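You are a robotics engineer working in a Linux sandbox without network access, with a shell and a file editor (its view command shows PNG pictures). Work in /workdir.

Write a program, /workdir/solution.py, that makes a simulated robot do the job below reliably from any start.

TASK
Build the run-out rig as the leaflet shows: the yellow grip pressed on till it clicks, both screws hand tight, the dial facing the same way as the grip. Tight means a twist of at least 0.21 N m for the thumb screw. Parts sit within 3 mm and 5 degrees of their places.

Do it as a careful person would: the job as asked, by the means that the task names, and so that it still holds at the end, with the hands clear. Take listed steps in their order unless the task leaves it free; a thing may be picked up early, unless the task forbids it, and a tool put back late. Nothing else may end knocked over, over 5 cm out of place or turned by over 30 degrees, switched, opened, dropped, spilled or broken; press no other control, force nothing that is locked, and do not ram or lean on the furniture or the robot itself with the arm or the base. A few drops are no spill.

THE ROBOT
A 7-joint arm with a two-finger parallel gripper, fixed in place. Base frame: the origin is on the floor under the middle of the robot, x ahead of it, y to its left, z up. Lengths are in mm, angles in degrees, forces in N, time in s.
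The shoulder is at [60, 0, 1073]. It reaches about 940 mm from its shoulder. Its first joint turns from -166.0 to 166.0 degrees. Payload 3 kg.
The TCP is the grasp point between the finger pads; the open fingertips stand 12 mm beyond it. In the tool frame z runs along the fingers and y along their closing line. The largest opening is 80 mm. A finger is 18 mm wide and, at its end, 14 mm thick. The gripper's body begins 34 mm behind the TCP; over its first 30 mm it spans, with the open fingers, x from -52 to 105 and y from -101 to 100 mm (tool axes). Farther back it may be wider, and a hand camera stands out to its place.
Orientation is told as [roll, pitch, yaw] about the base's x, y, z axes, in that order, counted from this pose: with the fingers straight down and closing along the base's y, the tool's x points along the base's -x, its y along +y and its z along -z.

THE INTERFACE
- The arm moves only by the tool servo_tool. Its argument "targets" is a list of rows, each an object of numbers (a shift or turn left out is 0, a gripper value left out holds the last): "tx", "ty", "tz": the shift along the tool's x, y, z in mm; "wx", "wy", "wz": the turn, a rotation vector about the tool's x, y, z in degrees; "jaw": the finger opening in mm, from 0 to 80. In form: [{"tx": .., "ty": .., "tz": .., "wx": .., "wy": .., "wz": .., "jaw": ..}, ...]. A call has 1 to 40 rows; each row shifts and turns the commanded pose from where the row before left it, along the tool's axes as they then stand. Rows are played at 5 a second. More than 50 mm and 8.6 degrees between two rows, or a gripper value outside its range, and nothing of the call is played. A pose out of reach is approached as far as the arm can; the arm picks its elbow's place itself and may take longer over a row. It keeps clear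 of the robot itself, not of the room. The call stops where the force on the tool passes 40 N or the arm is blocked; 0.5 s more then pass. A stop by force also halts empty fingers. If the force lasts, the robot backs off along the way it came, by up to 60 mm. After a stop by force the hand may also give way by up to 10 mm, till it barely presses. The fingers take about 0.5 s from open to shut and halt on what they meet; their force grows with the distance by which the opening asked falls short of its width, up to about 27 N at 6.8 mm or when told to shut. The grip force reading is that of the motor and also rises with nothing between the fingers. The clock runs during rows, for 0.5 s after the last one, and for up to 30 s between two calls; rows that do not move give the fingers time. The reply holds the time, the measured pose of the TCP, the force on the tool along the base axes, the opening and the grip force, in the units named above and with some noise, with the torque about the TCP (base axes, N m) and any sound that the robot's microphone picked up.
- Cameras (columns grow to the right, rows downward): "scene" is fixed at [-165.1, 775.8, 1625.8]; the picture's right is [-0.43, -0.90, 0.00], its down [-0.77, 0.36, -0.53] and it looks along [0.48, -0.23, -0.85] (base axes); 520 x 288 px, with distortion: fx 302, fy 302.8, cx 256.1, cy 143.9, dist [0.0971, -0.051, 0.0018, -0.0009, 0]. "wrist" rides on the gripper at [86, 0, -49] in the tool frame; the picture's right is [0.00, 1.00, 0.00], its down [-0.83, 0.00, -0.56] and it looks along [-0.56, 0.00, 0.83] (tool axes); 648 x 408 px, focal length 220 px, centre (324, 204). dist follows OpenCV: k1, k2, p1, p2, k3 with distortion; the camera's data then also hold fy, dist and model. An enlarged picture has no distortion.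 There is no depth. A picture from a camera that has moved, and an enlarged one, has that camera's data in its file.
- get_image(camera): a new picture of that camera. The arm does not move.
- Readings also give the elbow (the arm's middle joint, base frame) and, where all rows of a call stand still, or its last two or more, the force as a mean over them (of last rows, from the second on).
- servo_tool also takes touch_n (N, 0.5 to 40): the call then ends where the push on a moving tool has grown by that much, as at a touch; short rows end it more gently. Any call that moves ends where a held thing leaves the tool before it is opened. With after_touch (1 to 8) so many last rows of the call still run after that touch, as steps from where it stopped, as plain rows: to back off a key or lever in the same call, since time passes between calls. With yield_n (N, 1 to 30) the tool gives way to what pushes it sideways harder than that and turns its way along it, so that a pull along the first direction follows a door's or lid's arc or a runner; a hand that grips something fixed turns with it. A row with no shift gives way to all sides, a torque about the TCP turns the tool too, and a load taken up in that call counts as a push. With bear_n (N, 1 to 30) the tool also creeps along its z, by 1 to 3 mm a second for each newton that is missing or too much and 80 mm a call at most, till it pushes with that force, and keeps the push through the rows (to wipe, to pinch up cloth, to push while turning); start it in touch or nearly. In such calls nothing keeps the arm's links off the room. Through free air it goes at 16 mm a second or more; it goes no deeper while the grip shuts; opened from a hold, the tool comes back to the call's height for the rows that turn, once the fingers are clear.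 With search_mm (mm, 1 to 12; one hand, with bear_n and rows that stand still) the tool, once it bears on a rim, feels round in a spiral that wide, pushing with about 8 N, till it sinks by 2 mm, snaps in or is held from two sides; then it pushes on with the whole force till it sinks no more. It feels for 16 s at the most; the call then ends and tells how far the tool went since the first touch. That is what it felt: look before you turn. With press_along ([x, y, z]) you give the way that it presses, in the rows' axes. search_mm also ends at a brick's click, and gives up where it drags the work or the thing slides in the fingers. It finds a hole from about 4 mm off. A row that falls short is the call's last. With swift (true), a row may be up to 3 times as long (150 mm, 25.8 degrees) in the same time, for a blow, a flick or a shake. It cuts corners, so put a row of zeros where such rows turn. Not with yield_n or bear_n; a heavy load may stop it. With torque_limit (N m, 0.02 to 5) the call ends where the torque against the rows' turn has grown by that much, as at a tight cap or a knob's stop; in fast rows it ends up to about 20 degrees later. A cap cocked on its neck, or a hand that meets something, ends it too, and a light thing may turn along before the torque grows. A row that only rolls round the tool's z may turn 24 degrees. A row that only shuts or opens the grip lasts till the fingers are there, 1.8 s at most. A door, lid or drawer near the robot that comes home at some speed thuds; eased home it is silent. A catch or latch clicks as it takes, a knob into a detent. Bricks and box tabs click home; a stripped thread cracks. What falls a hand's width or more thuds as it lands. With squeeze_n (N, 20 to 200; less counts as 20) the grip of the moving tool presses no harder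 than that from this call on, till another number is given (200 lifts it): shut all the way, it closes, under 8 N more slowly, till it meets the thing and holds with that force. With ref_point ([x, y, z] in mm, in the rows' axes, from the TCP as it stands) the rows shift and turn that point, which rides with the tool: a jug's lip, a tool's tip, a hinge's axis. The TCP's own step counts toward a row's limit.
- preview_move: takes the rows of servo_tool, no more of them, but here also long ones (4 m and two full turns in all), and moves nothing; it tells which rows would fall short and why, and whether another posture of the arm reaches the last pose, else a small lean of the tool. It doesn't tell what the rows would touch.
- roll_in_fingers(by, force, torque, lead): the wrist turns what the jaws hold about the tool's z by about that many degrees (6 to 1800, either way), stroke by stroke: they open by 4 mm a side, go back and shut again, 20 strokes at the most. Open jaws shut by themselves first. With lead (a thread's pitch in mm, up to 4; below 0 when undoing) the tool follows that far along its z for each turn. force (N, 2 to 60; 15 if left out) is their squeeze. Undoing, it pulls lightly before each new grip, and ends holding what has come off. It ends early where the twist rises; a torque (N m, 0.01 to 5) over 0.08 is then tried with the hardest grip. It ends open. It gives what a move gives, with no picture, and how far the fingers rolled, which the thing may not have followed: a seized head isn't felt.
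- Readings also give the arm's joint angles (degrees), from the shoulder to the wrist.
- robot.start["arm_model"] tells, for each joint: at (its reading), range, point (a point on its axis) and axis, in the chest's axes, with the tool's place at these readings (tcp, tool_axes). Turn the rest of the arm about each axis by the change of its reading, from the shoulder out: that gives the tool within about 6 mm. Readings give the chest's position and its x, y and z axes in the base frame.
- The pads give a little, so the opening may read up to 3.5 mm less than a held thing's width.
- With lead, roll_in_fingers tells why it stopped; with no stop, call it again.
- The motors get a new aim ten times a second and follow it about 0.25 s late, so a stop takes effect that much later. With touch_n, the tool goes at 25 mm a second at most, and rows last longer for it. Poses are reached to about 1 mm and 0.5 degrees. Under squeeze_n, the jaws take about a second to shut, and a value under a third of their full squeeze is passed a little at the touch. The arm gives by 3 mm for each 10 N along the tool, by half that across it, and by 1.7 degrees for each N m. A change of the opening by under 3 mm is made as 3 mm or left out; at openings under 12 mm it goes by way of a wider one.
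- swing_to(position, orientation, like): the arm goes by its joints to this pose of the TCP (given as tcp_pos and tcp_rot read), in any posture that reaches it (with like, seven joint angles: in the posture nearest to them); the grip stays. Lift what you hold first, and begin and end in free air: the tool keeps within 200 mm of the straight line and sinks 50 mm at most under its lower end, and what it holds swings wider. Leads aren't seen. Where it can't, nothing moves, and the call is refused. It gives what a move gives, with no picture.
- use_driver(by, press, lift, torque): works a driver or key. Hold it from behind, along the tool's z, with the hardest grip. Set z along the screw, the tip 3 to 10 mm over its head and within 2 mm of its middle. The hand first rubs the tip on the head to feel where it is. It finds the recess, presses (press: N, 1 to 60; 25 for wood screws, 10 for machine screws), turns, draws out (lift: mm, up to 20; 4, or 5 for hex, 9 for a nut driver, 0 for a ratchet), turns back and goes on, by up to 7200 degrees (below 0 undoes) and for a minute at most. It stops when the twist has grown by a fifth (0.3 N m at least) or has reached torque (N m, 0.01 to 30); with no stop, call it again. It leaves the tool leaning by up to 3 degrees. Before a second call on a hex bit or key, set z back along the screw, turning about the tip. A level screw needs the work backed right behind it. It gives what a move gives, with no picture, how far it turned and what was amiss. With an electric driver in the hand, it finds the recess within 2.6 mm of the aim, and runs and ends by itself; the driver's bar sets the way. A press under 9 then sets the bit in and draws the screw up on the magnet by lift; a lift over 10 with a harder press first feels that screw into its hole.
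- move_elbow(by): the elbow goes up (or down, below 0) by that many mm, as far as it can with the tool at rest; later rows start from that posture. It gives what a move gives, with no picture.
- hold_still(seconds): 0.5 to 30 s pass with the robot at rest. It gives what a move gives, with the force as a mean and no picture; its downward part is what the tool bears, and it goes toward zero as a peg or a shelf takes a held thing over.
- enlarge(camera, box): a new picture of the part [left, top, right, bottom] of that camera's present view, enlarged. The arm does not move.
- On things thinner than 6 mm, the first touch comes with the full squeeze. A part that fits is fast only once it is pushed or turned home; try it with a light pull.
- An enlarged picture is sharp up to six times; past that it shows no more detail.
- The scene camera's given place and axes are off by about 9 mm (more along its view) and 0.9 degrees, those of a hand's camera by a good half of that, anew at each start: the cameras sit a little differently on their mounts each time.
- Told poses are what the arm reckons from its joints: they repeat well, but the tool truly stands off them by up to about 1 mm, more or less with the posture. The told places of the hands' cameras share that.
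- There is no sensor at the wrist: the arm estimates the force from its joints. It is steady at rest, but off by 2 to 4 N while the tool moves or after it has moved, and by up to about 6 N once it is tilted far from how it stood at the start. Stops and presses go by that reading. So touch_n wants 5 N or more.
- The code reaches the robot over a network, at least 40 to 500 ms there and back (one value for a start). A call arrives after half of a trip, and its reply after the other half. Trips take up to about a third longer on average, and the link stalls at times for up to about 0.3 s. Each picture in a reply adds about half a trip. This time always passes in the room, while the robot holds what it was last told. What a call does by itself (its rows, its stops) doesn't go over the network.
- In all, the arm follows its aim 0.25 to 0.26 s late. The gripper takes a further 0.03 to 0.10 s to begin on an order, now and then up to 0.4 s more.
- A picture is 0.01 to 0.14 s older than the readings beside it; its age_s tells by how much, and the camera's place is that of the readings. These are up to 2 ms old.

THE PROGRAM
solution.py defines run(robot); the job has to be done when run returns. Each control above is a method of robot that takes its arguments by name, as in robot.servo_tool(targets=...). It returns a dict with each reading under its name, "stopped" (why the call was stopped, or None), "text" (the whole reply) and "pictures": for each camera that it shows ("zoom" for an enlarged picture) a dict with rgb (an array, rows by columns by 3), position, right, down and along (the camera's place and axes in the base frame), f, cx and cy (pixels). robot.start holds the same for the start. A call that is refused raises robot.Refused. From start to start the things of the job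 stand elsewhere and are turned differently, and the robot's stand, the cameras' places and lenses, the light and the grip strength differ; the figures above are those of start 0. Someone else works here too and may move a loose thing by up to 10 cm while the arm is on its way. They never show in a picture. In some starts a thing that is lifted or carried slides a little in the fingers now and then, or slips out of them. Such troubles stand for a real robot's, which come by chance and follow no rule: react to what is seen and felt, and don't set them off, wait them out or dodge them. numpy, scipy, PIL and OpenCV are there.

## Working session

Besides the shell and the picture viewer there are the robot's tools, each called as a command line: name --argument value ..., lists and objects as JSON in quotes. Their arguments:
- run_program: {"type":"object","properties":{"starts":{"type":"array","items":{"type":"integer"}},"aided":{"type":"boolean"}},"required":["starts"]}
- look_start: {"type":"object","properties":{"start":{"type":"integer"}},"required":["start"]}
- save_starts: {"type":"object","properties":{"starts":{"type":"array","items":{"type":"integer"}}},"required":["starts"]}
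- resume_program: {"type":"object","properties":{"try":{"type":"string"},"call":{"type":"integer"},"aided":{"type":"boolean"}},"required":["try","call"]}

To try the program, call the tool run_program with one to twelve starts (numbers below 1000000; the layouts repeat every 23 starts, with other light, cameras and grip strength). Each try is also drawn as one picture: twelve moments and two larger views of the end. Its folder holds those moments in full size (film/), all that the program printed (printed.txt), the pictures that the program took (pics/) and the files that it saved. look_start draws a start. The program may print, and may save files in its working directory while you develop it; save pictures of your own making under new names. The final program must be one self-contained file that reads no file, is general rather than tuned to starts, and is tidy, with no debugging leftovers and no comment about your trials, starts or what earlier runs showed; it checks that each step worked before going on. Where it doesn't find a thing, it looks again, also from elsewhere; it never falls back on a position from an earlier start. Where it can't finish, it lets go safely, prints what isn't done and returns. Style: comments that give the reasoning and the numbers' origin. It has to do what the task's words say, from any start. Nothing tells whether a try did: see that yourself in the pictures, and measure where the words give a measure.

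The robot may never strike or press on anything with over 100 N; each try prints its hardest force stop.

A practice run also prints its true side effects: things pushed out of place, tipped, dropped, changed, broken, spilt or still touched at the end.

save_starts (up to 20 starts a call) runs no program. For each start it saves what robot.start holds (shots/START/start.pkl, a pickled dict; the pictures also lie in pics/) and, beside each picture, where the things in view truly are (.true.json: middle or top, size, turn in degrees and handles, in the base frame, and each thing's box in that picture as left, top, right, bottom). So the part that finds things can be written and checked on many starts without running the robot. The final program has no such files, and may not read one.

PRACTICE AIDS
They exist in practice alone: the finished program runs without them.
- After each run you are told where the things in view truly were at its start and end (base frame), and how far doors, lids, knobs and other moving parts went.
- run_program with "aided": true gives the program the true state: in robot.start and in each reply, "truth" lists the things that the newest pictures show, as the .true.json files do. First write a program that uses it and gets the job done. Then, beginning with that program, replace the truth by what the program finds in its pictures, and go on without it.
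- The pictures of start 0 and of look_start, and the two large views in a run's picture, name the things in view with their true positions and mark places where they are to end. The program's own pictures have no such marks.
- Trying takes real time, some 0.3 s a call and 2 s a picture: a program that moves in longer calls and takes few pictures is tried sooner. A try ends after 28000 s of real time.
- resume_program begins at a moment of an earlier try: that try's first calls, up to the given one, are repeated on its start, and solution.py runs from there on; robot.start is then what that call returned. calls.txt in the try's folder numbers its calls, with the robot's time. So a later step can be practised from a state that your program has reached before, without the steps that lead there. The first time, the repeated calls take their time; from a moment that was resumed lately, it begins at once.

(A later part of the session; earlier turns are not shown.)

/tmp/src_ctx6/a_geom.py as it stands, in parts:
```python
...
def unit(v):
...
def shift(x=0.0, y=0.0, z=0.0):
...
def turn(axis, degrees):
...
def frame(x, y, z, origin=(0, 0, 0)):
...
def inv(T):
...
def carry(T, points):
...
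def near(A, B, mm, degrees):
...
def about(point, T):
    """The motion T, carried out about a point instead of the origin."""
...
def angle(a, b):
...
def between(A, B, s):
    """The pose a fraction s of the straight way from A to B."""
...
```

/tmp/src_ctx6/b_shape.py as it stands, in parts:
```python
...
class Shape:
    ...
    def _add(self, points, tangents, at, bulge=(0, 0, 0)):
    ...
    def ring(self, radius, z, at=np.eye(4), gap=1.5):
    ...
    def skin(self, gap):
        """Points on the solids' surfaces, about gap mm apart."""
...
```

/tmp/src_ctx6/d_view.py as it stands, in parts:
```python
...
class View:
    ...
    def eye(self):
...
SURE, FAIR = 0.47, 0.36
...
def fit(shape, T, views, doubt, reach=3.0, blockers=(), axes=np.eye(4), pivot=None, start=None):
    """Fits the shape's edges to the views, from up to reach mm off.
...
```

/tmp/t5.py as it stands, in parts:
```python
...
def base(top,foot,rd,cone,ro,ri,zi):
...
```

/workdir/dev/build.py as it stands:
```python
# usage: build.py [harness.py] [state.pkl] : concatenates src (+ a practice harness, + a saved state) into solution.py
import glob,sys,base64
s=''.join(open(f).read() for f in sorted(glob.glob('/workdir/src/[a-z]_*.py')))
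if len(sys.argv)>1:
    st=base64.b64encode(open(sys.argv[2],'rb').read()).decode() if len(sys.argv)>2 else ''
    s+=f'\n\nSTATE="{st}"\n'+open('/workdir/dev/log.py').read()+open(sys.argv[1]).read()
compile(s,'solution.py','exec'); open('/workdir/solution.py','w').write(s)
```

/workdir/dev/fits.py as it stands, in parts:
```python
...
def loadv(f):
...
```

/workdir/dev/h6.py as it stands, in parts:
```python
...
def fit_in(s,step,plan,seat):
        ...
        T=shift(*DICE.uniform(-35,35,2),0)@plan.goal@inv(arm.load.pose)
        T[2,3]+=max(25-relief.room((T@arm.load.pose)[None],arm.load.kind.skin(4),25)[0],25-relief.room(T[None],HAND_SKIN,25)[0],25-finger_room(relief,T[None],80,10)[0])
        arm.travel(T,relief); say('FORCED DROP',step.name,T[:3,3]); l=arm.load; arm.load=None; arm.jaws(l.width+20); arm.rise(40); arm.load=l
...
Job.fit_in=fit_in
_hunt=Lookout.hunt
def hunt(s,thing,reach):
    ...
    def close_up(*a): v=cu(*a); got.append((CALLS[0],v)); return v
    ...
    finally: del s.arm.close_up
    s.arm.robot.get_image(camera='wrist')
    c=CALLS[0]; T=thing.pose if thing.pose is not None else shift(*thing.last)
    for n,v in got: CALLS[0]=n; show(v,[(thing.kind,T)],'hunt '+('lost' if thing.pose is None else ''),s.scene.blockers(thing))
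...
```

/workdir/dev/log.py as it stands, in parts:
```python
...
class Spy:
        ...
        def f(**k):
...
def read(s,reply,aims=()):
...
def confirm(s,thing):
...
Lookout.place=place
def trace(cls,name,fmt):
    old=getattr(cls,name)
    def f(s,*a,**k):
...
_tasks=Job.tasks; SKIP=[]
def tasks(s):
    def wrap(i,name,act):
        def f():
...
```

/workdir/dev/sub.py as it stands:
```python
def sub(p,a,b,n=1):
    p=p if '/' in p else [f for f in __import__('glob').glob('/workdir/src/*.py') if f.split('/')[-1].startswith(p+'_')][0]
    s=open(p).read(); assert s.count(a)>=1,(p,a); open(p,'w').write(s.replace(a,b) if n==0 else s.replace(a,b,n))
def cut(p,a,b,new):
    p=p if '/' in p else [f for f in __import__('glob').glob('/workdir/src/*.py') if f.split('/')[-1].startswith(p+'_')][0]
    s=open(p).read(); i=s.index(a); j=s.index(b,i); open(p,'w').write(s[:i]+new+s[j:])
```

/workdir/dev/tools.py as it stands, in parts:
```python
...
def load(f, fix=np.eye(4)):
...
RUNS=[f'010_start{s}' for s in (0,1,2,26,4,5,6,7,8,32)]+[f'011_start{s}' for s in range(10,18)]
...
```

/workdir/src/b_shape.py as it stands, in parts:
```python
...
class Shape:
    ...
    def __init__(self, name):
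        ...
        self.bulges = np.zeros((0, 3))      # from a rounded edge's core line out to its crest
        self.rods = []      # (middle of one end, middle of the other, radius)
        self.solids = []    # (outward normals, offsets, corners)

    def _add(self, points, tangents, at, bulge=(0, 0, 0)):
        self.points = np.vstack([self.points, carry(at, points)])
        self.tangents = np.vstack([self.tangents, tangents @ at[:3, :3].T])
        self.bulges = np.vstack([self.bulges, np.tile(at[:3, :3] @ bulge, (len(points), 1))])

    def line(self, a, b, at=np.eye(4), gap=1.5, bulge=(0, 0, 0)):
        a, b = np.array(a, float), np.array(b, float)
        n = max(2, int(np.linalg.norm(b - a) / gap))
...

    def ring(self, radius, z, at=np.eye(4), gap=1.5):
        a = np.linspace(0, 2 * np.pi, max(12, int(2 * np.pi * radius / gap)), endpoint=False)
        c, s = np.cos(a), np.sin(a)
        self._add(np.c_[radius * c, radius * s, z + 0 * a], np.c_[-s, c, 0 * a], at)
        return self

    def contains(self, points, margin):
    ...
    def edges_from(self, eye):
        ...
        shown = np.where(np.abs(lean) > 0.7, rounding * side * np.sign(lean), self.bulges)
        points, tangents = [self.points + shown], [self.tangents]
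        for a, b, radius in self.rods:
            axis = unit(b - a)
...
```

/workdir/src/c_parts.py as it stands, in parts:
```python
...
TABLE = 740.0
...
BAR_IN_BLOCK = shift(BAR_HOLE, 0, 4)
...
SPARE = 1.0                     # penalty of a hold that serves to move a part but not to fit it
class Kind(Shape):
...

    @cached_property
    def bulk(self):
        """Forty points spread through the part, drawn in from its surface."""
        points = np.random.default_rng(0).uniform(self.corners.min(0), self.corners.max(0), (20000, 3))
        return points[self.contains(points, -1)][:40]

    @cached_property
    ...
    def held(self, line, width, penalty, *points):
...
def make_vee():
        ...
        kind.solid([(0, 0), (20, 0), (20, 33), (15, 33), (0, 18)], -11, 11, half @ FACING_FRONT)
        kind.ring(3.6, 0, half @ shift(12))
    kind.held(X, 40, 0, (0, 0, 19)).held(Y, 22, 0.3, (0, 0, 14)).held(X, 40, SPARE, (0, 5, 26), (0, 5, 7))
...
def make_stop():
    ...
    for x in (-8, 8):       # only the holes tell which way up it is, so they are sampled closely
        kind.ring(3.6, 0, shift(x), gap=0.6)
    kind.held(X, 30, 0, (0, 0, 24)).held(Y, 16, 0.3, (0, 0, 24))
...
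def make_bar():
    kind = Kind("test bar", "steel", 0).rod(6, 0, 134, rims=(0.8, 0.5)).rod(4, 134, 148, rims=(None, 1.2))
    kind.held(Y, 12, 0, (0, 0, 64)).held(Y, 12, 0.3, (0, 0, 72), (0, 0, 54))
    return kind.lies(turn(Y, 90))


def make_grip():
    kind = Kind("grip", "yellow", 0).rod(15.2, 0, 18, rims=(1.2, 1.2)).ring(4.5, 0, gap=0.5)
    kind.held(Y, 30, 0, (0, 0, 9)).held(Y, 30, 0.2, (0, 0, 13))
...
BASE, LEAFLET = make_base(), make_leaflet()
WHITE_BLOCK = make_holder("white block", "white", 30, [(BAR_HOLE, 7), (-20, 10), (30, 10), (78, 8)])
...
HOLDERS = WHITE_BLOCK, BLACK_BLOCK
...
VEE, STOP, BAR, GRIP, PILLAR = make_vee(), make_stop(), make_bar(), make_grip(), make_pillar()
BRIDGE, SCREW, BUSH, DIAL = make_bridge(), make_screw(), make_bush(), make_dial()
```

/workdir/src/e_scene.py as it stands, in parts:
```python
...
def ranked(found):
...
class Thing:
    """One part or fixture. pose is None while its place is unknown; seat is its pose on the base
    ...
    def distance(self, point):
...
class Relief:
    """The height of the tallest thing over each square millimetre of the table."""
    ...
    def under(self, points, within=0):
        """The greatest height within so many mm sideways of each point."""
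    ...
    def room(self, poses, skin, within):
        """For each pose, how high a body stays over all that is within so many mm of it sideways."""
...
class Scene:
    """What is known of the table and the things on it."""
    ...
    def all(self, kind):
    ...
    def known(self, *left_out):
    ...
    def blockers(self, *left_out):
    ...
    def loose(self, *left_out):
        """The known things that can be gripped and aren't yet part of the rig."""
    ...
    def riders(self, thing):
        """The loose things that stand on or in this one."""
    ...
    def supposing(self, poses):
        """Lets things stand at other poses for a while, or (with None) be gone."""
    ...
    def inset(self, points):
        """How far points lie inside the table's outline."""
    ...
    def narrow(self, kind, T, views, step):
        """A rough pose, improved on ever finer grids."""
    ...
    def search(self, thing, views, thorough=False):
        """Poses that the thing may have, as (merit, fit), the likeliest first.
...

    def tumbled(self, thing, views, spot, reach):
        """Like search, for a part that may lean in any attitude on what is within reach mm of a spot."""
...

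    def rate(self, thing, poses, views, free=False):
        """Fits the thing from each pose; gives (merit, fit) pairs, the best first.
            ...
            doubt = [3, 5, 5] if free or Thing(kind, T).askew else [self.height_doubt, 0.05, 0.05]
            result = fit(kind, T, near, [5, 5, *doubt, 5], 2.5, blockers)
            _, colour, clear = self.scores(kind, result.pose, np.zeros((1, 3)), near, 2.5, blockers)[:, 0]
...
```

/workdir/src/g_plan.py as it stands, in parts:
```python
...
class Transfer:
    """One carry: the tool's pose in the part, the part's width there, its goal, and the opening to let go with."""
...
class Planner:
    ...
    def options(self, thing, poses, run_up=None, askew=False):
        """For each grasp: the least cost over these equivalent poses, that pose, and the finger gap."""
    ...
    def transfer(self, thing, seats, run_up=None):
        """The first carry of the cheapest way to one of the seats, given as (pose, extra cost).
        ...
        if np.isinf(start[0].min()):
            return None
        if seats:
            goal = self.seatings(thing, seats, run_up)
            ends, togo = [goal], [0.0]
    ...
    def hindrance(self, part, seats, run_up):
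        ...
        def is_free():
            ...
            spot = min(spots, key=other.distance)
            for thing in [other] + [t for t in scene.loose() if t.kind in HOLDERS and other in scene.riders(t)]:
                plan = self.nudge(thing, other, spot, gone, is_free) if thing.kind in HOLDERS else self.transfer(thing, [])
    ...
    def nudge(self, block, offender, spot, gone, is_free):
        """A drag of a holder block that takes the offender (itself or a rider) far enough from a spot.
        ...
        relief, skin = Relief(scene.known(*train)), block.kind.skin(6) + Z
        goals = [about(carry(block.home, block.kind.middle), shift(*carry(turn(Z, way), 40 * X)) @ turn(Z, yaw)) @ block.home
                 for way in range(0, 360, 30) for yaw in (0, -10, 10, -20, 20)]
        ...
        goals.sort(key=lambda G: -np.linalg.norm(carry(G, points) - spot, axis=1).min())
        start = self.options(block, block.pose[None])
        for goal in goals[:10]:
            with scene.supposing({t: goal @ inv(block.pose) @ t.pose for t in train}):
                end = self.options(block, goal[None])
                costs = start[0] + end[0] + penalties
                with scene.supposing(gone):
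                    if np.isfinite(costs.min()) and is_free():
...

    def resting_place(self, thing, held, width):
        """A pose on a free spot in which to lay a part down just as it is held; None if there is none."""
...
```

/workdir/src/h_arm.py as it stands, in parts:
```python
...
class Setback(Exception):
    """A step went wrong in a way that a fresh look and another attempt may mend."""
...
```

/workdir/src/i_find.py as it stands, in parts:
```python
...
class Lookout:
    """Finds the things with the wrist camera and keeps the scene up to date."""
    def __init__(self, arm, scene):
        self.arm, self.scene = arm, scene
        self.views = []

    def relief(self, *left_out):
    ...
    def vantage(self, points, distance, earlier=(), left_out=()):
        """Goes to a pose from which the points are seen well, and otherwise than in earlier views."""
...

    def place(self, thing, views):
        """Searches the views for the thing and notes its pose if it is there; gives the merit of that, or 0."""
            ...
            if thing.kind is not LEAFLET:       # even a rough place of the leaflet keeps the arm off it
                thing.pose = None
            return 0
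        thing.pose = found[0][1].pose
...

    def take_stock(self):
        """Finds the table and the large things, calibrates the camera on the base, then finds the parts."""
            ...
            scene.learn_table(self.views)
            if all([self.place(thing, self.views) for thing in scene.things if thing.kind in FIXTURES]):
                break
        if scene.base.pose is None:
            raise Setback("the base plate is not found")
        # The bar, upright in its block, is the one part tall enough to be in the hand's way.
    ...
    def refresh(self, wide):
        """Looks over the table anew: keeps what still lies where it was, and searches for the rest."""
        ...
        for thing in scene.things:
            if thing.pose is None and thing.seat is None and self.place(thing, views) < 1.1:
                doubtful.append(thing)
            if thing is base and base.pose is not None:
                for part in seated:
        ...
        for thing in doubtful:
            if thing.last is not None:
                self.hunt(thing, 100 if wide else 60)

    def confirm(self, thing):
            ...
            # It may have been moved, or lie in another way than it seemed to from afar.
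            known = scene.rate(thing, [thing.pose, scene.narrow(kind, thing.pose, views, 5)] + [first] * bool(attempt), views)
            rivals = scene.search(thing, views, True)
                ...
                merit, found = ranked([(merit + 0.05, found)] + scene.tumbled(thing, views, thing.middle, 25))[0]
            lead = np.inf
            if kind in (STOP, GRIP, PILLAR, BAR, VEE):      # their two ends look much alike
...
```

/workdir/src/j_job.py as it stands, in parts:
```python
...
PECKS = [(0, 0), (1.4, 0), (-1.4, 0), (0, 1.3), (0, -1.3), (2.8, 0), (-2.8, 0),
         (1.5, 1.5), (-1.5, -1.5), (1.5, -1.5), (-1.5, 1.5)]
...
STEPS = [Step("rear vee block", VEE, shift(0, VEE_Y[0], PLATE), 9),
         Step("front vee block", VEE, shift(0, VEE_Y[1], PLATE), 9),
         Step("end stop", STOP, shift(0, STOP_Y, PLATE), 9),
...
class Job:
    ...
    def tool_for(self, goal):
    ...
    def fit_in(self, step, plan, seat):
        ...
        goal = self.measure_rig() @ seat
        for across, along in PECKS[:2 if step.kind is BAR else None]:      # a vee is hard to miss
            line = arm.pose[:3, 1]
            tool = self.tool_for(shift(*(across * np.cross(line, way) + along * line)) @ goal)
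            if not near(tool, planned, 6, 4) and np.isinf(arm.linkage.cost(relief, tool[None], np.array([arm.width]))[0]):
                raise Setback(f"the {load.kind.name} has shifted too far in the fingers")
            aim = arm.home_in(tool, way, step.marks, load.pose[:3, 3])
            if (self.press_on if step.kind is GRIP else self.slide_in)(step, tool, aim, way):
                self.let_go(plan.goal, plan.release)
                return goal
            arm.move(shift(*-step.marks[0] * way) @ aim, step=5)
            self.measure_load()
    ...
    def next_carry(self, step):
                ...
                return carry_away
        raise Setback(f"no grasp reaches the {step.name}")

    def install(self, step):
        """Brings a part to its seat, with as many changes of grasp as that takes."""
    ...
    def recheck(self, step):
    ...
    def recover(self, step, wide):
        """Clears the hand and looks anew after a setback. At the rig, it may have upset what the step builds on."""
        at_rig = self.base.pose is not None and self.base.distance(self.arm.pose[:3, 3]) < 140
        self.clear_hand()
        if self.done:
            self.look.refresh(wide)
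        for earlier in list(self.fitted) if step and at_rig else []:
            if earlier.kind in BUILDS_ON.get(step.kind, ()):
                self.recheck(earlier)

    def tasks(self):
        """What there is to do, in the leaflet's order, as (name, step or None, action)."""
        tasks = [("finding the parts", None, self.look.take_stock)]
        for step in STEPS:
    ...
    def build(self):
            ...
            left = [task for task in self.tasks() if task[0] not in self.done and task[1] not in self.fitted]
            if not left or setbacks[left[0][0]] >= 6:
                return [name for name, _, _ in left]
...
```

View /workdir/pics/m.png

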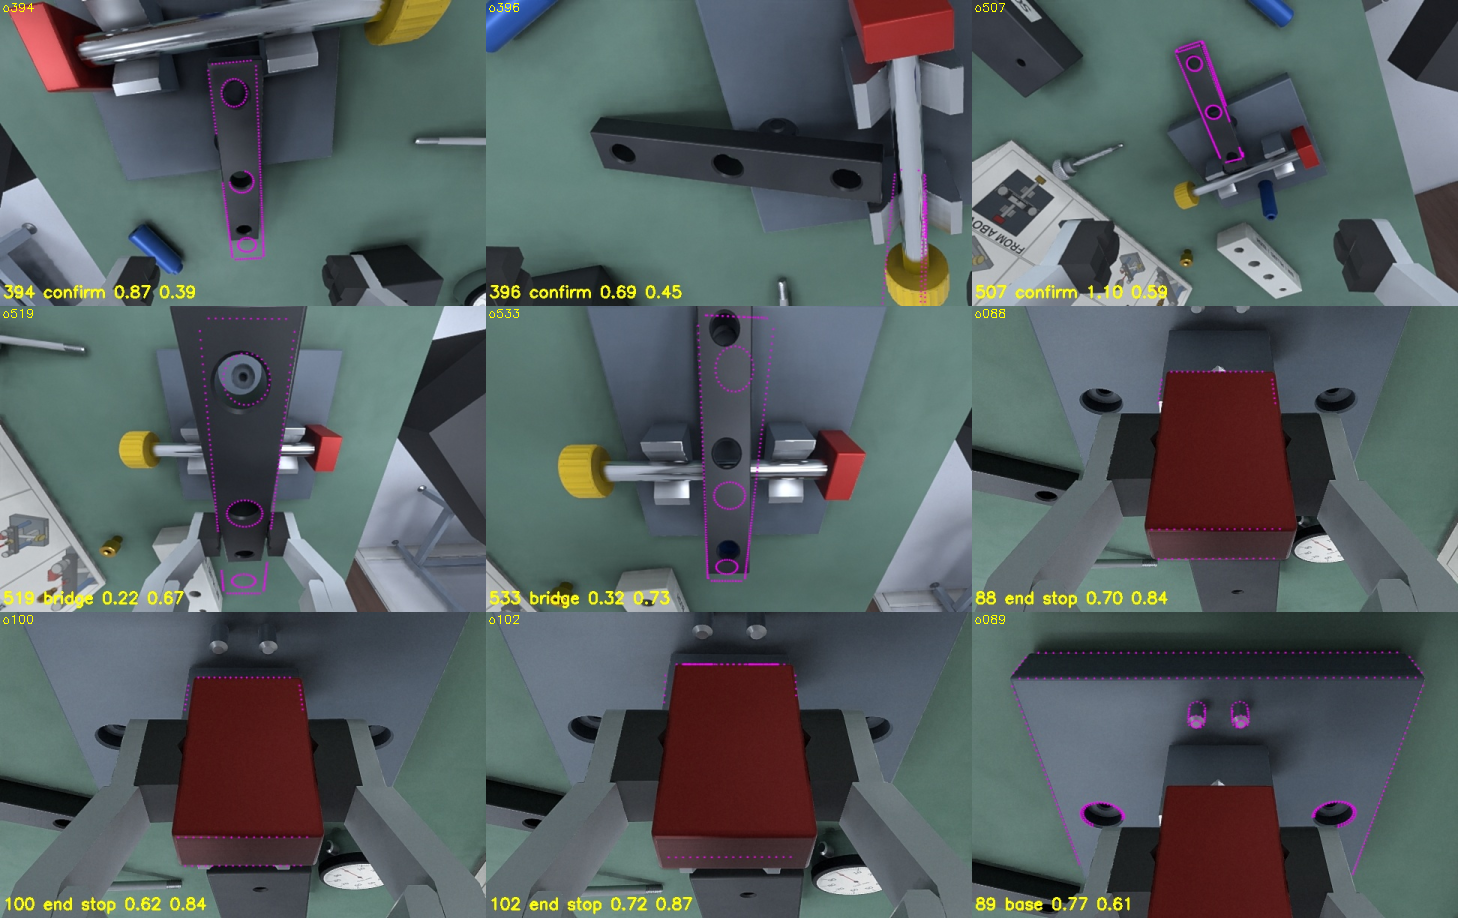

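```bash
cd /workdir; python3 - <<'E'
exec(open('dev/sub.py').read())
# ---- holes seen edge-on
sub('b','''        self.rods = []  ''','''        self.faces = np.zeros((0, 3))       # for a hole's rim, the normal of the face that it is in
        self.rods = []  ''')
sub('b','''    def _add(self, points, tangents, at, bulge=(0, 0, 0)):''','''    def _add(self, points, tangents, at, bulge=(0, 0, 0), face=(0, 0, 0)):''')
sub('b','''(len(points), 1))])

    def line''','''(len(points), 1))])
        self.faces = np.vstack([self.faces, np.tile(at[:3, :3] @ face, (len(points), 1))])

    def line''')
sub('b','def ring(self, radius, z, at=np.eye(4), gap=1.5):','def ring(self, radius, z, at=np.eye(4), gap=1.5, face=(0, 0, 0)):')
sub('b','np.c_[-s, c, 0 * a], at)\n        return self\n','''np.c_[-s, c, 0 * a], at, face=face)
        return self

    def hole(self, radius, z, at=np.eye(4), gap=1.5):
        """The rim of a hole, which doesn't show in a face that is seen nearly edge-on."""
        return self.ring(radius, z, at, gap, Z)
''')
sub('b','''        points, tangents = [self.points + shown], [self.tangents]
''','''        plain = np.abs((self.faces * unit(eye - self.points)).sum(1)) >= 0.2 * self.faces.any(1)
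        points, tangents = [(self.points + shown)[plain]], [self.tangents[plain]]
''')
sub('c','kind.ring(3.6, 0, half @ shift(12))','kind.hole(3.6, 0, half @ shift(12))')
sub('c','kind.ring(3.6, 0, shift(x), gap=0.6)','kind.hole(3.6, 0, shift(x), gap=0.6)')
sub('c','.ring(4.5, 0, gap=0.5)','.hole(4.5, 0, gap=0.5)')
sub('c','''(0, 0, 72), (0, 0, 54))
''','''(0, 0, 72), (0, 0, 54))
    kind.held(Y, 12, SPARE, (0, 0, 32), (0, 0, 105)).held(Y, 12, SPARE + 1, (0, 0, 10), (0, 0, 126))
''')
# ---- leaning parts
cut('e','    def tumbled(self','    def rate(self','''    def lowered(self, kind, T, views, relief, reach, step):
        """The part in the attitude of T, let down onto the likeliest place within reach mm; as (score, pose)."""
        grid = np.mgrid[-reach:reach + 1:step, -reach:reach + 1:step, 0:1].reshape(3, -1).T
        points = carry(T, kind.hull)
        grid[:, 2] = (relief.under(points + grid[:, None]) - points[:, 2]).max(1)
        level = np.median(grid[:, 2]) * Z
        scores = [1, 0.3, 0] @ self.scores(kind, shift(*level) @ T, grid - level, views, step)
        return scores.max(), shift(*grid[scores.argmax()]) @ T

    def lean(self, thing, poses, views):
        """Like rate, for a part that may lean on others and be tilted from these poses by 20 degrees."""
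        kind, relief, dice = thing.kind, Relief(self.known(thing)), np.random.default_rng(0)
        for spread, step, keep in ((8, 4, 10), (5, 2.5, 8), (2.5, 1.5, 6)):
            tries = [[about(carry(T, kind.middle), turn(wobble, spread)) @ T
                      for wobble in [0 * Z, *dice.normal(size=(20 + 60 // len(poses), 3))]] for T in poses]
            found = [ranked(self.lowered(kind, T, views, relief, 3 * step, step) for T in family)[0] for family in tries]
            poses = [T for _, T in ranked(found)[:keep]]
        return self.rate(thing, poses, views, free=True)

    def tumbled(self, thing, views, spot, reach):
        """Like search, for a part that may lean in any attitude on what is within reach mm of a spot."""
        kind, relief, dice = thing.kind, Relief(self.known(thing)), np.random.default_rng(0)
        # Half of the trial attitudes are quite random, half are near the part's own ways of lying.
        turns = [frame(*R.T, (0, 0, 0)) for R in Rotation.from_quat(dice.normal(size=(700, 4))).as_matrix()]
        turns += [turn(Z, dice.uniform(0, 360)) @ turn(dice.normal(size=3), 14) @ rest
                  for rest in itertools.islice(itertools.cycle(kind.rests), 700)]
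        poses = [shift(*spot - carry(T, kind.middle)) @ T for T in turns[::1 if kind.period else 2]
                 if kind is not BRIDGE or T[2, 2] > 0]     # the bridge is the same either way up
        found = ranked(self.lowered(kind, T, views, relief, reach, np.clip(kind.radius / 7, 4.5, 8)) for T in poses)
        return self.lean(thing, [T for _, T in found[:16]], views)

''')
sub('e','[5, 5, *doubt, 5], 2.5, blockers)','[5, 5, *doubt, 5], 3.5 if free else 2.5, blockers)')
sub('c','''    @cached_property
    def grasps(self):''','''    @cached_property
    def hull(self):
        return self.skin(4)

    @cached_property
    def grasps(self):''')
sub('g','kind.skin(4)','kind.hull')
# ---- lookout
sub('i','''        self.views = []
''','''        self.views, self.origins = [], []       # the first survey, and the things as they lay in it
''')
cut('i','    def place(self','    def take_stock','''    def novel(self, thing, found):
        """Marks down the poses of a dropped part whose edges showed before it was picked up: they are other things'."""
        def stale(T):
            middle = carry(T, thing.kind.middle)
            if thing.last is None or any(t.kind is thing.kind and t.distance(middle) < 15 for t in self.origins):
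                return 0
            return max(0, fit(thing.kind, T, self.views, [1, 1, 0.3, 0.1, 0.1, 0.5], 1, self.scene.blockers(thing)).proof - 0.2)

        return ranked((merit - stale(f.pose), f) for merit, f in found)

    def place(self, thing, views):
        """Searches the views for the thing and notes its pose if it is there; gives the merit of that, or 0."""
        scene, block, found = self.scene, self.scene.all(WHITE_BLOCK)[0], []
        if thing.kind is BAR and block.pose is not None:
            found = [(merit + 0.2, f) for merit, f in scene.rate(thing, [block.pose @ BAR_IN_BLOCK], views)]
        for thorough in (False, True):
            if not found or found[0][0] < 1.1:
                found = ranked(found + self.novel(thing, scene.search(thing, views, thorough)))
        if not found or found[0][0] < 0.85 or found[0][1].support < 0.45:
            if thing.kind is not LEAFLET:       # even a rough place of the leaflet keeps the arm off it
                thing.pose = None
            return 0
        thing.pose = found[0][1].pose
        return found[0][0]

    def hunt(self, thing, reach):
        """Looks closely from three sides at where a part was last held: it may have fallen onto others."""
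        scene, views, spot = self.scene, [], np.r_[thing.last[:2], TABLE + 30]
        area = spot + np.mgrid[-1:2, -1:2, 0:2].reshape(3, -1).T * (reach, reach, 30)
        for _ in range(3):
            self.vantage(area, 130 + 2 * reach, views, scene.things)
            views.append(self.arm.close_up(area, thing.kind.radius))
        found = self.novel(thing, scene.search(thing, views, True))
        if not found or found[0][0] < 1.1 or found[0][1].proof < 0.65:
            found = ranked(found + self.novel(thing, scene.tumbled(thing, views, spot, reach)))
        merit, best = found[0]
        if merit > 0.85 and best.proof > (FAIR if thing.pose is None else SURE):
            thing.pose = best.pose

''')
sub('i','''                self.place(thing, self.views)

''','''                self.place(thing, self.views)
        self.origins = [Thing(thing.kind, thing.pose) for thing in scene.known()]

''')
sub('i','''            if thing.pose is None and thing.seat is None and self.place(thing, views) < 1.1:
                doubtful.append(thing)
''','''            if thing.pose is None and thing.seat is None:
                merit = self.place(thing, views)
                if thing.last is not None and (merit < 1.15 or np.hypot(*(thing.middle - thing.last)[:2]) > 100):
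                    doubtful.append(thing)
''')
sub('i','''            if thing.last is not None:
                self.hunt(thing, 100 if wide else 60)
''','''            self.hunt(thing, 100 if wide else 60)
''')
cut('i','            known = scene.rate(thing, [thing.pose, scene.narrow','            lead = np.inf','''            poses = [thing.pose, scene.narrow(kind, thing.pose, views, 5)] + [first] * bool(attempt)
            merit, found = scene.rate(thing, poses, views)[0]
            rivals = [(m, f) for m, f in scene.search(thing, views, True)
                      if thing.distance(carry(f.pose, kind.middle)) < 20 or (m > 1 and found.proof < SURE)]
            merit, found = ranked([(merit, found)] + rivals)[0]
            if attempt and found.proof < 0.6:
                merit, found = ranked([(merit, found)] + [(m - 0.08, f) for m, f in scene.lean(thing, [found.pose], views)])[0]
''')
sub('i','''            thing.pose = None
            raise Setback(f"the {kind.name} is no longer''','''            thing.pose, thing.last = None, carry(first, kind.middle) if thing.last is None else thing.last
            raise Setback(f"the {kind.name} is no longer''')
# ---- planner
cut('g','            for thing in [other] + [t for t in scene.loose()','        return None\n\n    def nudge','''            riders = [] if other.kind in HOLDERS else scene.riders(other)
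            for thing in riders or [other] + [t for t in scene.loose() if t.kind in HOLDERS and other in scene.riders(t)]:
                plan = self.nudge(thing, other, spot, gone, is_free) if thing.kind in HOLDERS else self.transfer(thing, [])
                if plan:
                    return thing, plan
''')
cut('g','        goals = [about(carry(block.home','    def resting_place','''        goals = [about(carry(block.home, block.kind.middle), shift(*carry(turn(Z, way), 45 * X)) @ turn(Z, yaw)) @ block.home
                 for way in range(0, 360, 30) for yaw in (0, -12, 12, -25, 25)]
        goals = [G for G in goals if not near(G, block.pose, 8, 6)
                 and relief.room(np.array([between(block.pose, G, s) for s in (0.5, 1)]), skin, 3).min() > 0]
        points = carry(inv(block.pose) @ offender.pose, offender.kind.bulk)
        goals.sort(key=lambda G: -np.linalg.norm(carry(G, points) - spot, axis=1).min())
        start = self.options(block, block.pose[None])
        # A drag that would do even if it fell somewhat short comes first.
        for share, goal in itertools.product((0.87, 1), goals[:10]):
            end = self.options(block, goal[None], riders=train[1:])
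            costs, k = start[0] + end[0] + penalties, (start[0] + end[0] + penalties).argmin()
            with scene.supposing({t: between(block.home, goal, share) @ inv(block.pose) @ t.pose for t in train} | gone):
                if np.isfinite(costs[k]) and is_free():
                    return Transfer(grasps[k], widths[k], goal, widths[k] + 2 * end[2][k], False, costs[k])
        return None

''')
sub('g','''            end = self.options(block, goal[None], riders=train[1:])
            costs, k = start[0] + end[0] + penalties, (start[0] + end[0] + penalties).argmin()
            with scene.supposing({t: between(block.home, goal, share) @ inv(block.pose) @ t.pose for t in train} | gone):
''','''            with scene.supposing(dragged(goal)):
                end = self.options(block, goal[None])
            costs = start[0] + end[0] + penalties
            k = costs.argmin()
            with scene.supposing({**dragged(between(block.home, goal, share)), **gone}):
''')
sub('g','''        start = self.options(block, block.pose[None])
''','''        start = self.options(block, block.pose[None])

        def dragged(G):
            return {t: G @ inv(block.pose) @ t.pose for t in train}

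''')
# ---- job
sub('j','''        for across, along in PECKS[:2 if step.kind is BAR else None]:      # a vee is hard to miss
            line = arm.pose[:3, 1]
            tool = self.tool_for(shift(*(across * np.cross(line, way) + along * line)) @ goal)
''','''        pecks = PECKS[:2 if step.kind is BAR else None]     # a vee is hard to miss
        for k, peck in enumerate(pecks):
            sides = np.array([np.cross(arm.pose[:3, 1], way), arm.pose[:3, 1]])
            tool = self.tool_for(shift(*peck @ sides) @ goal)
''')
sub('j','''            if (self.press_on if step.kind is GRIP else self.slide_in)(step, tool, aim, way):
                self.let_go(plan.goal, plan.release)
                return goal
''','''            idle = arm.force
            if (self.press_on if step.kind is GRIP else self.slide_in)(step, tool, aim, way):
                self.let_go(plan.goal, plan.release)
                return goal
            felt = sides @ (arm.force - idle)
            if k == 0 and np.linalg.norm(felt) > 3:     # a chamfer pushes the part towards its seat
                pecks.insert(1, 1.2 * unit(felt))
''')
sub('j','''        raise Setback(f"no grasp reaches the {step.name}")

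    def install''','''        # Seen from afar, it may have seemed to lie closer to others than it does.
        self.look.vantage(carry(parts[0].pose, kind.bulk), 170, [], parts[:1])
        self.look.confirm(parts[0])
        raise Setback(f"no grasp reaches the {step.name}")

    def install''')
sub('j','self.base.distance(self.arm.pose[:3, 3]) < 140','np.hypot(*(self.arm.pose - self.base.pose)[:2, 3]) < 180')
sub('j','setbacks[left[0][0]] >= 6','setbacks[left[0][0]] >= 8')
sub('dev/h6.py','skin(4)','hull')
E
python3 dev/build.py dev/h6.py
cat > /tmp/c15.py <<'E'
exec(open('/workdir/dev/fits.py').read())
import time
def scene_for(run,bl):
    d=pickle.load(open(f'/workdir/runs/{run}/t00.pkl','rb')); sc=Scene(); sc.tones,sc.outline=d['tones'],d['outline']; sc.height_doubt=.5
    for k,T in bl: [t for t in sc.all(k) if t.pose is None][0].pose=T
    return sc
run='026_start15'; L=[loadv(f'/workdir/runs/{run}/v{n}.pkl') for n in (394,396)]; V=[l[0] for l in L]; T=L[0][2]
sc=scene_for(run,L[0][3]); th=sc.all(BRIDGE)[0]; th.pose=T
print('rate',[(round(m,2),round(f.proof,2)) for m,f in sc.rate(th,[T],V)])
t0=time.time(); r=sc.lean(th,[T],V); print(time.time()-t0,[(round(m,2),round(f.proof,2),carry(f.pose,BRIDGE.middle),f.pose[2,:3]) for m,f in r])
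for p in sc.all(PILLAR):
    if p.pose[0,3]>330: p.pose=None
t0=time.time(); r=sc.lean(th,[T],V); print(time.time()-t0,[(round(m,2),round(f.proof,2),carry(f.pose,BRIDGE.middle),f.pose[2,:3]) for m,f in r])
t0=time.time(); r=sc.tumbled(th,V,np.array([330,330,770]),60); print(time.time()-t0,[(round(m,2),round(f.proof,2),carry(f.pose,BRIDGE.middle),f.pose[2,:3]) for m,f in r[:3]])
E
OMP_NUM_THREADS=1 python3 /tmp/c15.py & OMP_NUM_THREADS=1 python3 /tmp/tum.py; wait
```

```text
rate [(np.float64(0.75), np.float64(0.25))]
1.2097978591918945 [(np.float64(0.55), np.float64(0.16), array([381.46, 301.  , 772.47]), array([ 0.38, -0.02,  0.92]))]
1.1393558979034424 [(np.float64(1.26), np.float64(0.7), array([368.74, 295.08, 766.03]), array([0.27, 0.02, 0.96]))]
13.557419061660767 [(np.float64(1.26), np.float64(0.7), array([368.74, 295.08, 766.03]), array([0.27, 0.02, 0.96])), (np.float64(1.26), np.float64(0.7), array([368.73, 295.08, 766.03]), array([0.27, 0.02, 0.96])), (np.float64(1.26), np.float64(0.7), array([368.74, 295.08, 766.03]), array([0.27, 0.02, 0.96]))]
34.81166172027588
1.16 0.8 270 [552.07 444.97 778.21] [-0.    0.84  0.55]
1.15 0.8 269 [552.08 444.9  778.16] [-0.    0.83  0.55]
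1.15 0.8 269 [552.08 444.9  778.16] [-0.    0.83  0.55]
1.15 0.79 270 [552.09 444.98 778.24] [-0.    0.84  0.54]
0.9 0.51 279 [552.06 444.85 777.99] [-0.01 -0.83 -0.56]
0.75 0.29 260 [547.07 446.68 785.02] [-0.84  0.54  0.06]
```

```bash
cd /workdir; python3 - <<'E'
exec(open('dev/sub.py').read())
cut('j','''        if self.done:
            self.look.refresh(wide)''','\n    def tasks','''        for earlier in list(self.fitted) if step and at_rig else []:
            if earlier.kind in BUILDS_ON.get(step.kind, ()):
                with suppress(Setback):     # its step is then due again
                    self.recheck(earlier)
        if self.done:
            self.look.refresh(wide)
''')
# hunt logging for every dev build
s=open('dev/h6.py').read(); i=s.index('_hunt=Lookout.hunt'); j=s.index('PLAN=')
open('dev/h6.py','w').write(s[:i]+s[j:]); h=s[i:j].replace("    s.arm.robot.get_image(camera='wrist')\n","    if 'truth' in s.arm.robot.start: s.arm.robot.get_image(camera='wrist')\n")
sub('dev/log.py','def trace(cls',h+'def trace(cls')
E
cat > dev/land.py <<'E'
# Monte Carlo of landings after a drop: can the planner get the part to its seat?
exec(open('/workdir/dev/tools.py').read())
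import time
class R: start=pickle.load(open('/workdir/shots/0/start.pkl','rb')); Refused=Exception
def tilt(T): return round(angle(T[:3,2],-Z))
W={VEE:[.5,.3,.1,.1],STOP:[.3,.5,.15,.05],BAR:[1],GRIP:[.3,.3,.4],PILLAR:[.15,.85,0],BRIDGE:[1,0],SCREW:[1,0],BUSH:[.3,.2,.5],DIAL:[.7,.3]}
def setup(seed):
    rng=np.random.default_rng(seed); run=RUNS[rng.integers(18)]; job=Job(R); sc=job.scene
    job.look.vantage=job.look.confirm=lambda *a:None
    d=pickle.load(open(f'/workdir/dev/scenes/scene_{run}.pkl','rb')); sc.tones,sc.outline,fix=d[-3:]
    for t,(n,p) in zip(sc.things,d): t.pose=p
    B=sc.base.pose; n=rng.integers(12)
    for step in STEPS[:n]:
        th=[t for t in sc.all(step.kind) if t.seat is None][0]; th.pose=B@step.seat; th.seat=step.seat
    step=STEPS[n]; kind=step.kind; th,*rest=[t for t in sc.all(kind) if t.seat is None]
    for t in rest: t.kind=make_copy(kind)
    home=th.middle; th.pose=None; relief=Relief(sc.known())
    for _ in range(50):
        far=np.linalg.norm((B[:3,3]-home)[:2]); spot=home+unit((B[:3,3]-home)*(1,1,0))*min(far,rng.exponential(110))+rng.normal(0,30,3)
        i=rng.choice(len(W[kind]),p=W[kind]); T=shift(*spot[:2],TABLE)@turn(Z,rng.uniform(0,360))@kind.rests[i]; way=carry(turn(Z,rng.uniform(0,360)),X)
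        for s in range(0,60):
            P=shift(*way*s)@T; h=relief.under(carry(P,kind.hull))
            if h.max()<TABLE+1: break
            if np.ptp(h)<1 and h.max()<TABLE+45: P=shift(z=h.max()-TABLE)@P; break
        else: continue
        if sc.inset(P[:3,3])>15: break
    th.pose=P; return job,step,th,run,i,s
import copy
def make_copy(k): return copy.copy(k)
def chain(job,step):
    sc=job.scene; o=''
    for k in range(8):
        try: t2,tr=job.next_carry(step)
        except Setback as e: return False,o+' NONE'
        o+=f' {"" if t2.kind is step.kind else t2.kind.name}{tilt(t2.pose@tr.grasp)}>{tilt(tr.goal@tr.grasp)}({tr.cost:.1f})'; mv=tr.goal@inv(t2.pose)
        if t2.kind in HOLDERS:
            for r in sc.riders(t2): r.pose=mv@r.pose
        t2.pose=tr.goal
        if t2.kind is BAR and not tr.final: t2.pose=shift(z=-5)@t2.pose
        if tr.final: return True,o
    return False,o+' LOOP'
if __name__=='__main__':
  seeds=range(int(sys.argv[1]),int(sys.argv[2])) if sys.argv[1]!='l' else map(int,sys.argv[2:])
  for seed in seeds:
    job,step,th,run,i,s=setup(seed); t0=time.time(); z=th.pose[2,3]; pts=carry(th.pose,th.kind.hull)
    nb=sorted((round(float(np.linalg.norm(carry(t.pose,t.kind.skin(5))[:,None]-pts[None,::5],axis=2).min())),t.kind.name) for t in job.scene.known(th) if t.distance(th.middle)<250)[:2]
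    ok,o=chain(job,step); print(seed,'ok ' if ok else 'BAD',run[9:],step.name,f'rest{i} push{s} z{pts[:,2].min()-TABLE:.0f}',nb,o,f'{time.time()-t0:.0f}s',flush=True)
E
python3 dev/build.py dev/h5.py; (OMP_NUM_THREADS=1 nohup nice python3 dev/land.py 0 400 > /tmp/land.txt 2>&1 &) ; sleep 45; cat /tmp/land.txt
```

```text
0 BAD 15 bridge rest0 push20 z0 [(2, 'base'), (18, 'pillar')]  NONE 1s
1 ok  8 second pillar rest1 push0 z0 [(88, 'white block')]  9>9(6.9) 18>72(3.2) 3s
2 ok  15 test bar rest0 push55 z0 [(3, 'white block'), (201, 'bush')]  0>0(4.7) 0>0(0.6) 2s
3 ok  14 front vee block rest0 push0 z0 [(126, 'end stop'), (171, 'bush')]  9>9(0.1) 1s
4 ok  13 dial rest0 push0 z0 [(11, 'leaflet'), (87, 'base')]  9>9(7.6) 36>54(4.0) 11s
5 ok  12 second screw rest0 push22 z0 [(2, 'base'), (43, 'pillar')]  10>12(10.0) 37>45(1.4) 2s
6 ok  8 second pillar rest1 push0 z0 [(143, 'white block')]  27>63(3.1) 1s
7 BAD 17 bridge rest0 push3 z0 [(2, 'base'), (41, 'pillar')]  NONE 0s
8 ok  12 test bar rest0 push0 z0 [(20, 'bush'), (24, 'white block')]  0>0(0.4) 0s
9 BAD 7 bush rest2 push44 z0 [(2, 'base'), (25, 'end stop')]  NONE 0s
10 ok  13 dial rest0 push0 z0 [(11, 'base'), (30, 'pillar')]  27>63(5.6) 6s
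```

run_program --starts '[18,19,20,21]'

```text
start 18: the program ran to its end; ended at 1028 s after 470 calls; force stops 0; side effects: none; picture: runs/027_start18/film.png
truly, at the start (base frame, mm): rig base middle [257.0, 450.0, 754.0], turned 136.0 degrees; vee block middle [497.0, 582.0, 756.0], turned -46.0 degrees; vee block middle [117.0, 705.0, 756.0], turned -38.0 degrees; end stop middle [118.0, 619.0, 759.0], turned 114.0 degrees; test bar middle [169.0, 838.0, 818.0], turned -51.0 degrees; bridge pillar middle [203.0, 633.0, 769.0], turned -139.0 degrees; bridge pillar middle [281.0, 607.0, 769.0], turned -180.0 degrees; gauge bridge middle [397.0, 270.0, 746.0], turned -22.0 degrees; brass bush middle [-11.0, 738.0, 751.0], turned 88.0 degrees; dial gauge middle [789.0, 256.0, 750.0], turned 5.0 degrees; turning grip middle [477.0, 491.0, 749.0], turned -156.0 degrees; thumb screw middle [453.0, 636.0, 749.0], turned 41.0 degrees; thumb screw middle [699.0, 406.0, 749.0], turned 17.0 degrees; pillar block middle [217.0, 780.0, 755.0], turned -51.0 degrees
truly, at the end (base frame, mm): rig base middle [256.0, 450.0, 754.0], turned 136.0 degrees; vee block middle [285.0, 480.0, 776.0], turned 136.0 degrees; vee block middle [235.0, 428.0, 776.0], turned 136.0 degrees; end stop middle [214.0, 406.0, 779.0], turned 136.0 degrees; test bar middle [271.0, 465.0, 786.0], turned -44.0 degrees; bridge pillar middle [299.0, 415.0, 783.0], turned -63.0 degrees; bridge pillar middle [221.0, 491.0, 783.0], turned 162.0 degrees; gauge bridge middle [260.0, 453.0, 812.0], turned 136.0 degrees; brass bush middle [260.0, 453.0, 818.0], turned -67.0 degrees; dial gauge middle [260.0, 453.0, 846.0], turned 136.0 degrees; turning grip middle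 [319.0, 515.0, 786.0], turned -44.0 degrees; thumb screw middle [220.0, 492.0, 793.0], turned -163.0 degrees; thumb screw middle [299.0, 415.0, 793.0], turned 144.0 degrees; pillar block middle [217.0, 779.0, 755.0], turned -51.0 degrees; dial block middle [617.0, 348.0, 761.0], turned -48.0 degrees; leaflet middle [620.0, 738.0, 873.0], turned -43.0 degrees
The rig is built.

start 19: the program ran to its end; ended at 1069 s after 512 calls; force stops 0; side effects: none; picture: runs/027_start19/film.png
truly, at the start (base frame, mm): rig base middle [812.0, 75.0, 754.0], turned 86.0 degrees; vee block middle [674.0, 209.0, 756.0], turned -177.0 degrees; vee block middle [580.0, 158.0, 756.0], turned -41.0 degrees; end stop middle [646.0, 259.0, 759.0], turned 83.0 degrees; test bar middle [788.0, 423.0, 818.0], turned -90.0 degrees; bridge pillar middle [602.0, 304.0, 769.0], turned 152.0 degrees; bridge pillar middle [873.0, 358.0, 769.0], turned -19.0 degrees; gauge bridge middle [576.0, -255.0, 746.0], turned -123.0 degrees; brass bush middle [789.0, -55.0, 751.0], turned -83.0 degrees; dial gauge middle [652.0, -65.0, 750.0], turned -43.0 degrees; turning grip middle [554.0, 54.0, 749.0], turned -134.0 degrees; thumb screw middle [705.0, -200.0, 749.0], turned 62.0 degrees; thumb screw middle [606.0, 44.0, 749.0], turned 103.0 degrees
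truly, at the end (base frame, mm): rig base middle [811.0, 75.0, 754.0], turned 86.0 degrees; vee block middle [780.0, 77.0, 776.0], turned 86.0 degrees; vee block middle [852.0, 72.0, 776.0], turned 86.0 degrees; end stop middle [750.0, 79.0, 779.0], turned -94.0 degrees; test bar middle [832.0, 74.0, 786.0], turned -94.0 degrees; bridge pillar middle [812.0, 20.0, 783.0], turned 72.0 degrees; bridge pillar middle [820.0, 129.0, 783.0], turned -101.0 degrees; gauge bridge middle [816.0, 75.0, 812.0], turned -94.0 degrees; brass bush middle [816.0, 75.0, 818.0], turned -169.0 degrees; dial gauge middle [816.0, 74.0, 846.0], turned 86.0 degrees; turning grip middle [901.0, 69.0, 786.0], turned 86.0 degrees; thumb screw middle [812.0, 20.0, 793.0], turned 33.0 degrees; thumb screw middle [820.0, 129.0, 793.0], turned -148.0 degrees; dial block middle [787.0, -215.0, 761.0], turned -90.0 degrees; leaflet middle [1019.0, 143.0, 873.0], turned -91.0 degrees; pillar block middle [789.0, 347.0, 755.0], turned -90.0 degrees
Setback in fitting the first screw: the thumb screw has slipped out of the fingers.
Setback in fitting the dial: a finger has met something beside the dial.
The rig is built.

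start 20: the program ran to its end; ended at 1419 s after 602 calls; force stops 1, the hardest at 40 N; side effects: none; picture: runs/027_start20/film.png
truly, at the start (base frame, mm): rig base middle [596.0, 454.0, 754.0], turned 43.0 degrees; vee block middle [475.0, 323.0, 756.0], turned -159.0 degrees; vee block middle [436.0, 381.0, 756.0], turned -13.0 degrees; end stop middle [332.0, 649.0, 759.0], turned 133.0 degrees; test bar middle [372.0, 754.0, 818.0], turned -60.0 degrees; bridge pillar middle [298.0, 547.0, 769.0], turned -47.0 degrees; bridge pillar middle [243.0, 716.0, 769.0], turned 11.0 degrees; gauge bridge middle [584.0, 249.0, 746.0], turned 58.0 degrees; brass bush middle [269.0, 426.0, 751.0], turned -92.0 degrees; dial gauge middle [758.0, 398.0, 750.0], turned -154.0 degrees; turning grip middle [403.0, 470.0, 749.0], turned 14.0 degrees; thumb screw middle [721.0, 151.0, 749.0], turned -84.0 degrees; thumb screw middle [500.0, 570.0, 749.0], turned -177.0 degrees
truly, at the end (base frame, mm): rig base middle [596.0, 454.0, 754.0], turned 43.0 degrees; vee block middle [624.0, 424.0, 776.0], turned -137.0 degrees; vee block middle [575.0, 477.0, 776.0], turned -137.0 degrees; end stop middle [554.0, 499.0, 779.0], turned -137.0 degrees; test bar middle [611.0, 439.0, 786.0], turned -137.0 degrees; bridge pillar middle [640.0, 488.0, 783.0], turned -106.0 degrees; bridge pillar middle [559.0, 413.0, 783.0], turned -61.0 degrees; gauge bridge middle [599.0, 450.0, 812.0], turned -137.0 degrees; brass bush middle [600.0, 450.0, 818.0], turned -104.0 degrees; dial gauge middle [600.0, 450.0, 846.0], turned 43.0 degrees; turning grip middle [658.0, 388.0, 786.0], turned 43.0 degrees; thumb screw middle [560.0, 413.0, 793.0], turned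 83.0 degrees; thumb screw middle [640.0, 488.0, 793.0], turned 29.0 degrees; dial block middle [744.0, 253.0, 761.0], turned -20.0 degrees; leaflet middle [752.0, 675.0, 873.0], turned -51.0 degrees; pillar block middle [410.0, 688.0, 755.0], turned -60.0 degrees
Setback in fitting the test bar: the test bar has shifted too far in the fingers.
Setback in fitting the test bar: the test bar is not between the fingers.
The rig is built.

start 21: the program ran to its end; ended at 989 s after 456 calls; force stops 0; side effects: none; picture: runs/027_start21/film.png
truly, at the start (base frame, mm): rig base middle [491.0, 450.0, 754.0], turned -15.0 degrees; vee block middle [225.0, 728.0, 756.0], turned 139.0 degrees; vee block middle [278.0, 448.0, 756.0], turned -9.0 degrees; end stop middle [433.0, 720.0, 759.0], turned 175.0 degrees; test bar middle [330.0, 726.0, 818.0], turned -45.0 degrees; bridge pillar middle [319.0, 564.0, 769.0], turned -69.0 degrees; bridge pillar middle [216.0, 438.0, 769.0], turned 120.0 degrees; gauge bridge middle [677.0, 101.0, 746.0], turned 64.0 degrees; brass bush middle [582.0, 575.0, 751.0], turned -37.0 degrees; dial gauge middle [620.0, 438.0, 750.0], turned 58.0 degrees; turning grip middle [562.0, 653.0, 749.0], turned -62.0 degrees; thumb screw middle [539.0, 171.0, 749.0], turned -30.0 degrees; thumb screw middle [640.0, 535.0, 749.0], turned 79.0 degrees; dial block middle [744.0, 298.0, 761.0], turned -45.0 degrees
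truly, at the end (base frame, mm): rig base middle [491.0, 450.0, 754.0], turned -15.0 degrees; vee block middle [480.0, 411.0, 776.0], turned -15.0 degrees; vee block middle [499.0, 480.0, 776.0], turned -15.0 degrees; end stop middle [507.0, 509.0, 779.0], turned 165.0 degrees; test bar middle [485.0, 430.0, 786.0], turned 165.0 degrees; bridge pillar middle [542.0, 431.0, 783.0], turned 167.0 degrees; bridge pillar middle [436.0, 460.0, 783.0], turned 105.0 degrees; gauge bridge middle [489.0, 445.0, 812.0], turned 165.0 degrees; brass bush middle [490.0, 445.0, 818.0], turned -16.0 degrees; dial gauge middle [490.0, 446.0, 846.0], turned -15.0 degrees; turning grip middle [467.0, 363.0, 786.0], turned 165.0 degrees; thumb screw middle [543.0, 431.0, 793.0], turned 106.0 degrees; thumb screw middle [436.0, 460.0, 793.0], turned 67.0 degrees; dial block middle [744.0, 298.0, 761.0], turned -45.0 degrees; pillar block middle [384.0, 673.0, 755.0], turned -45.0 degrees
The rig is built.
```

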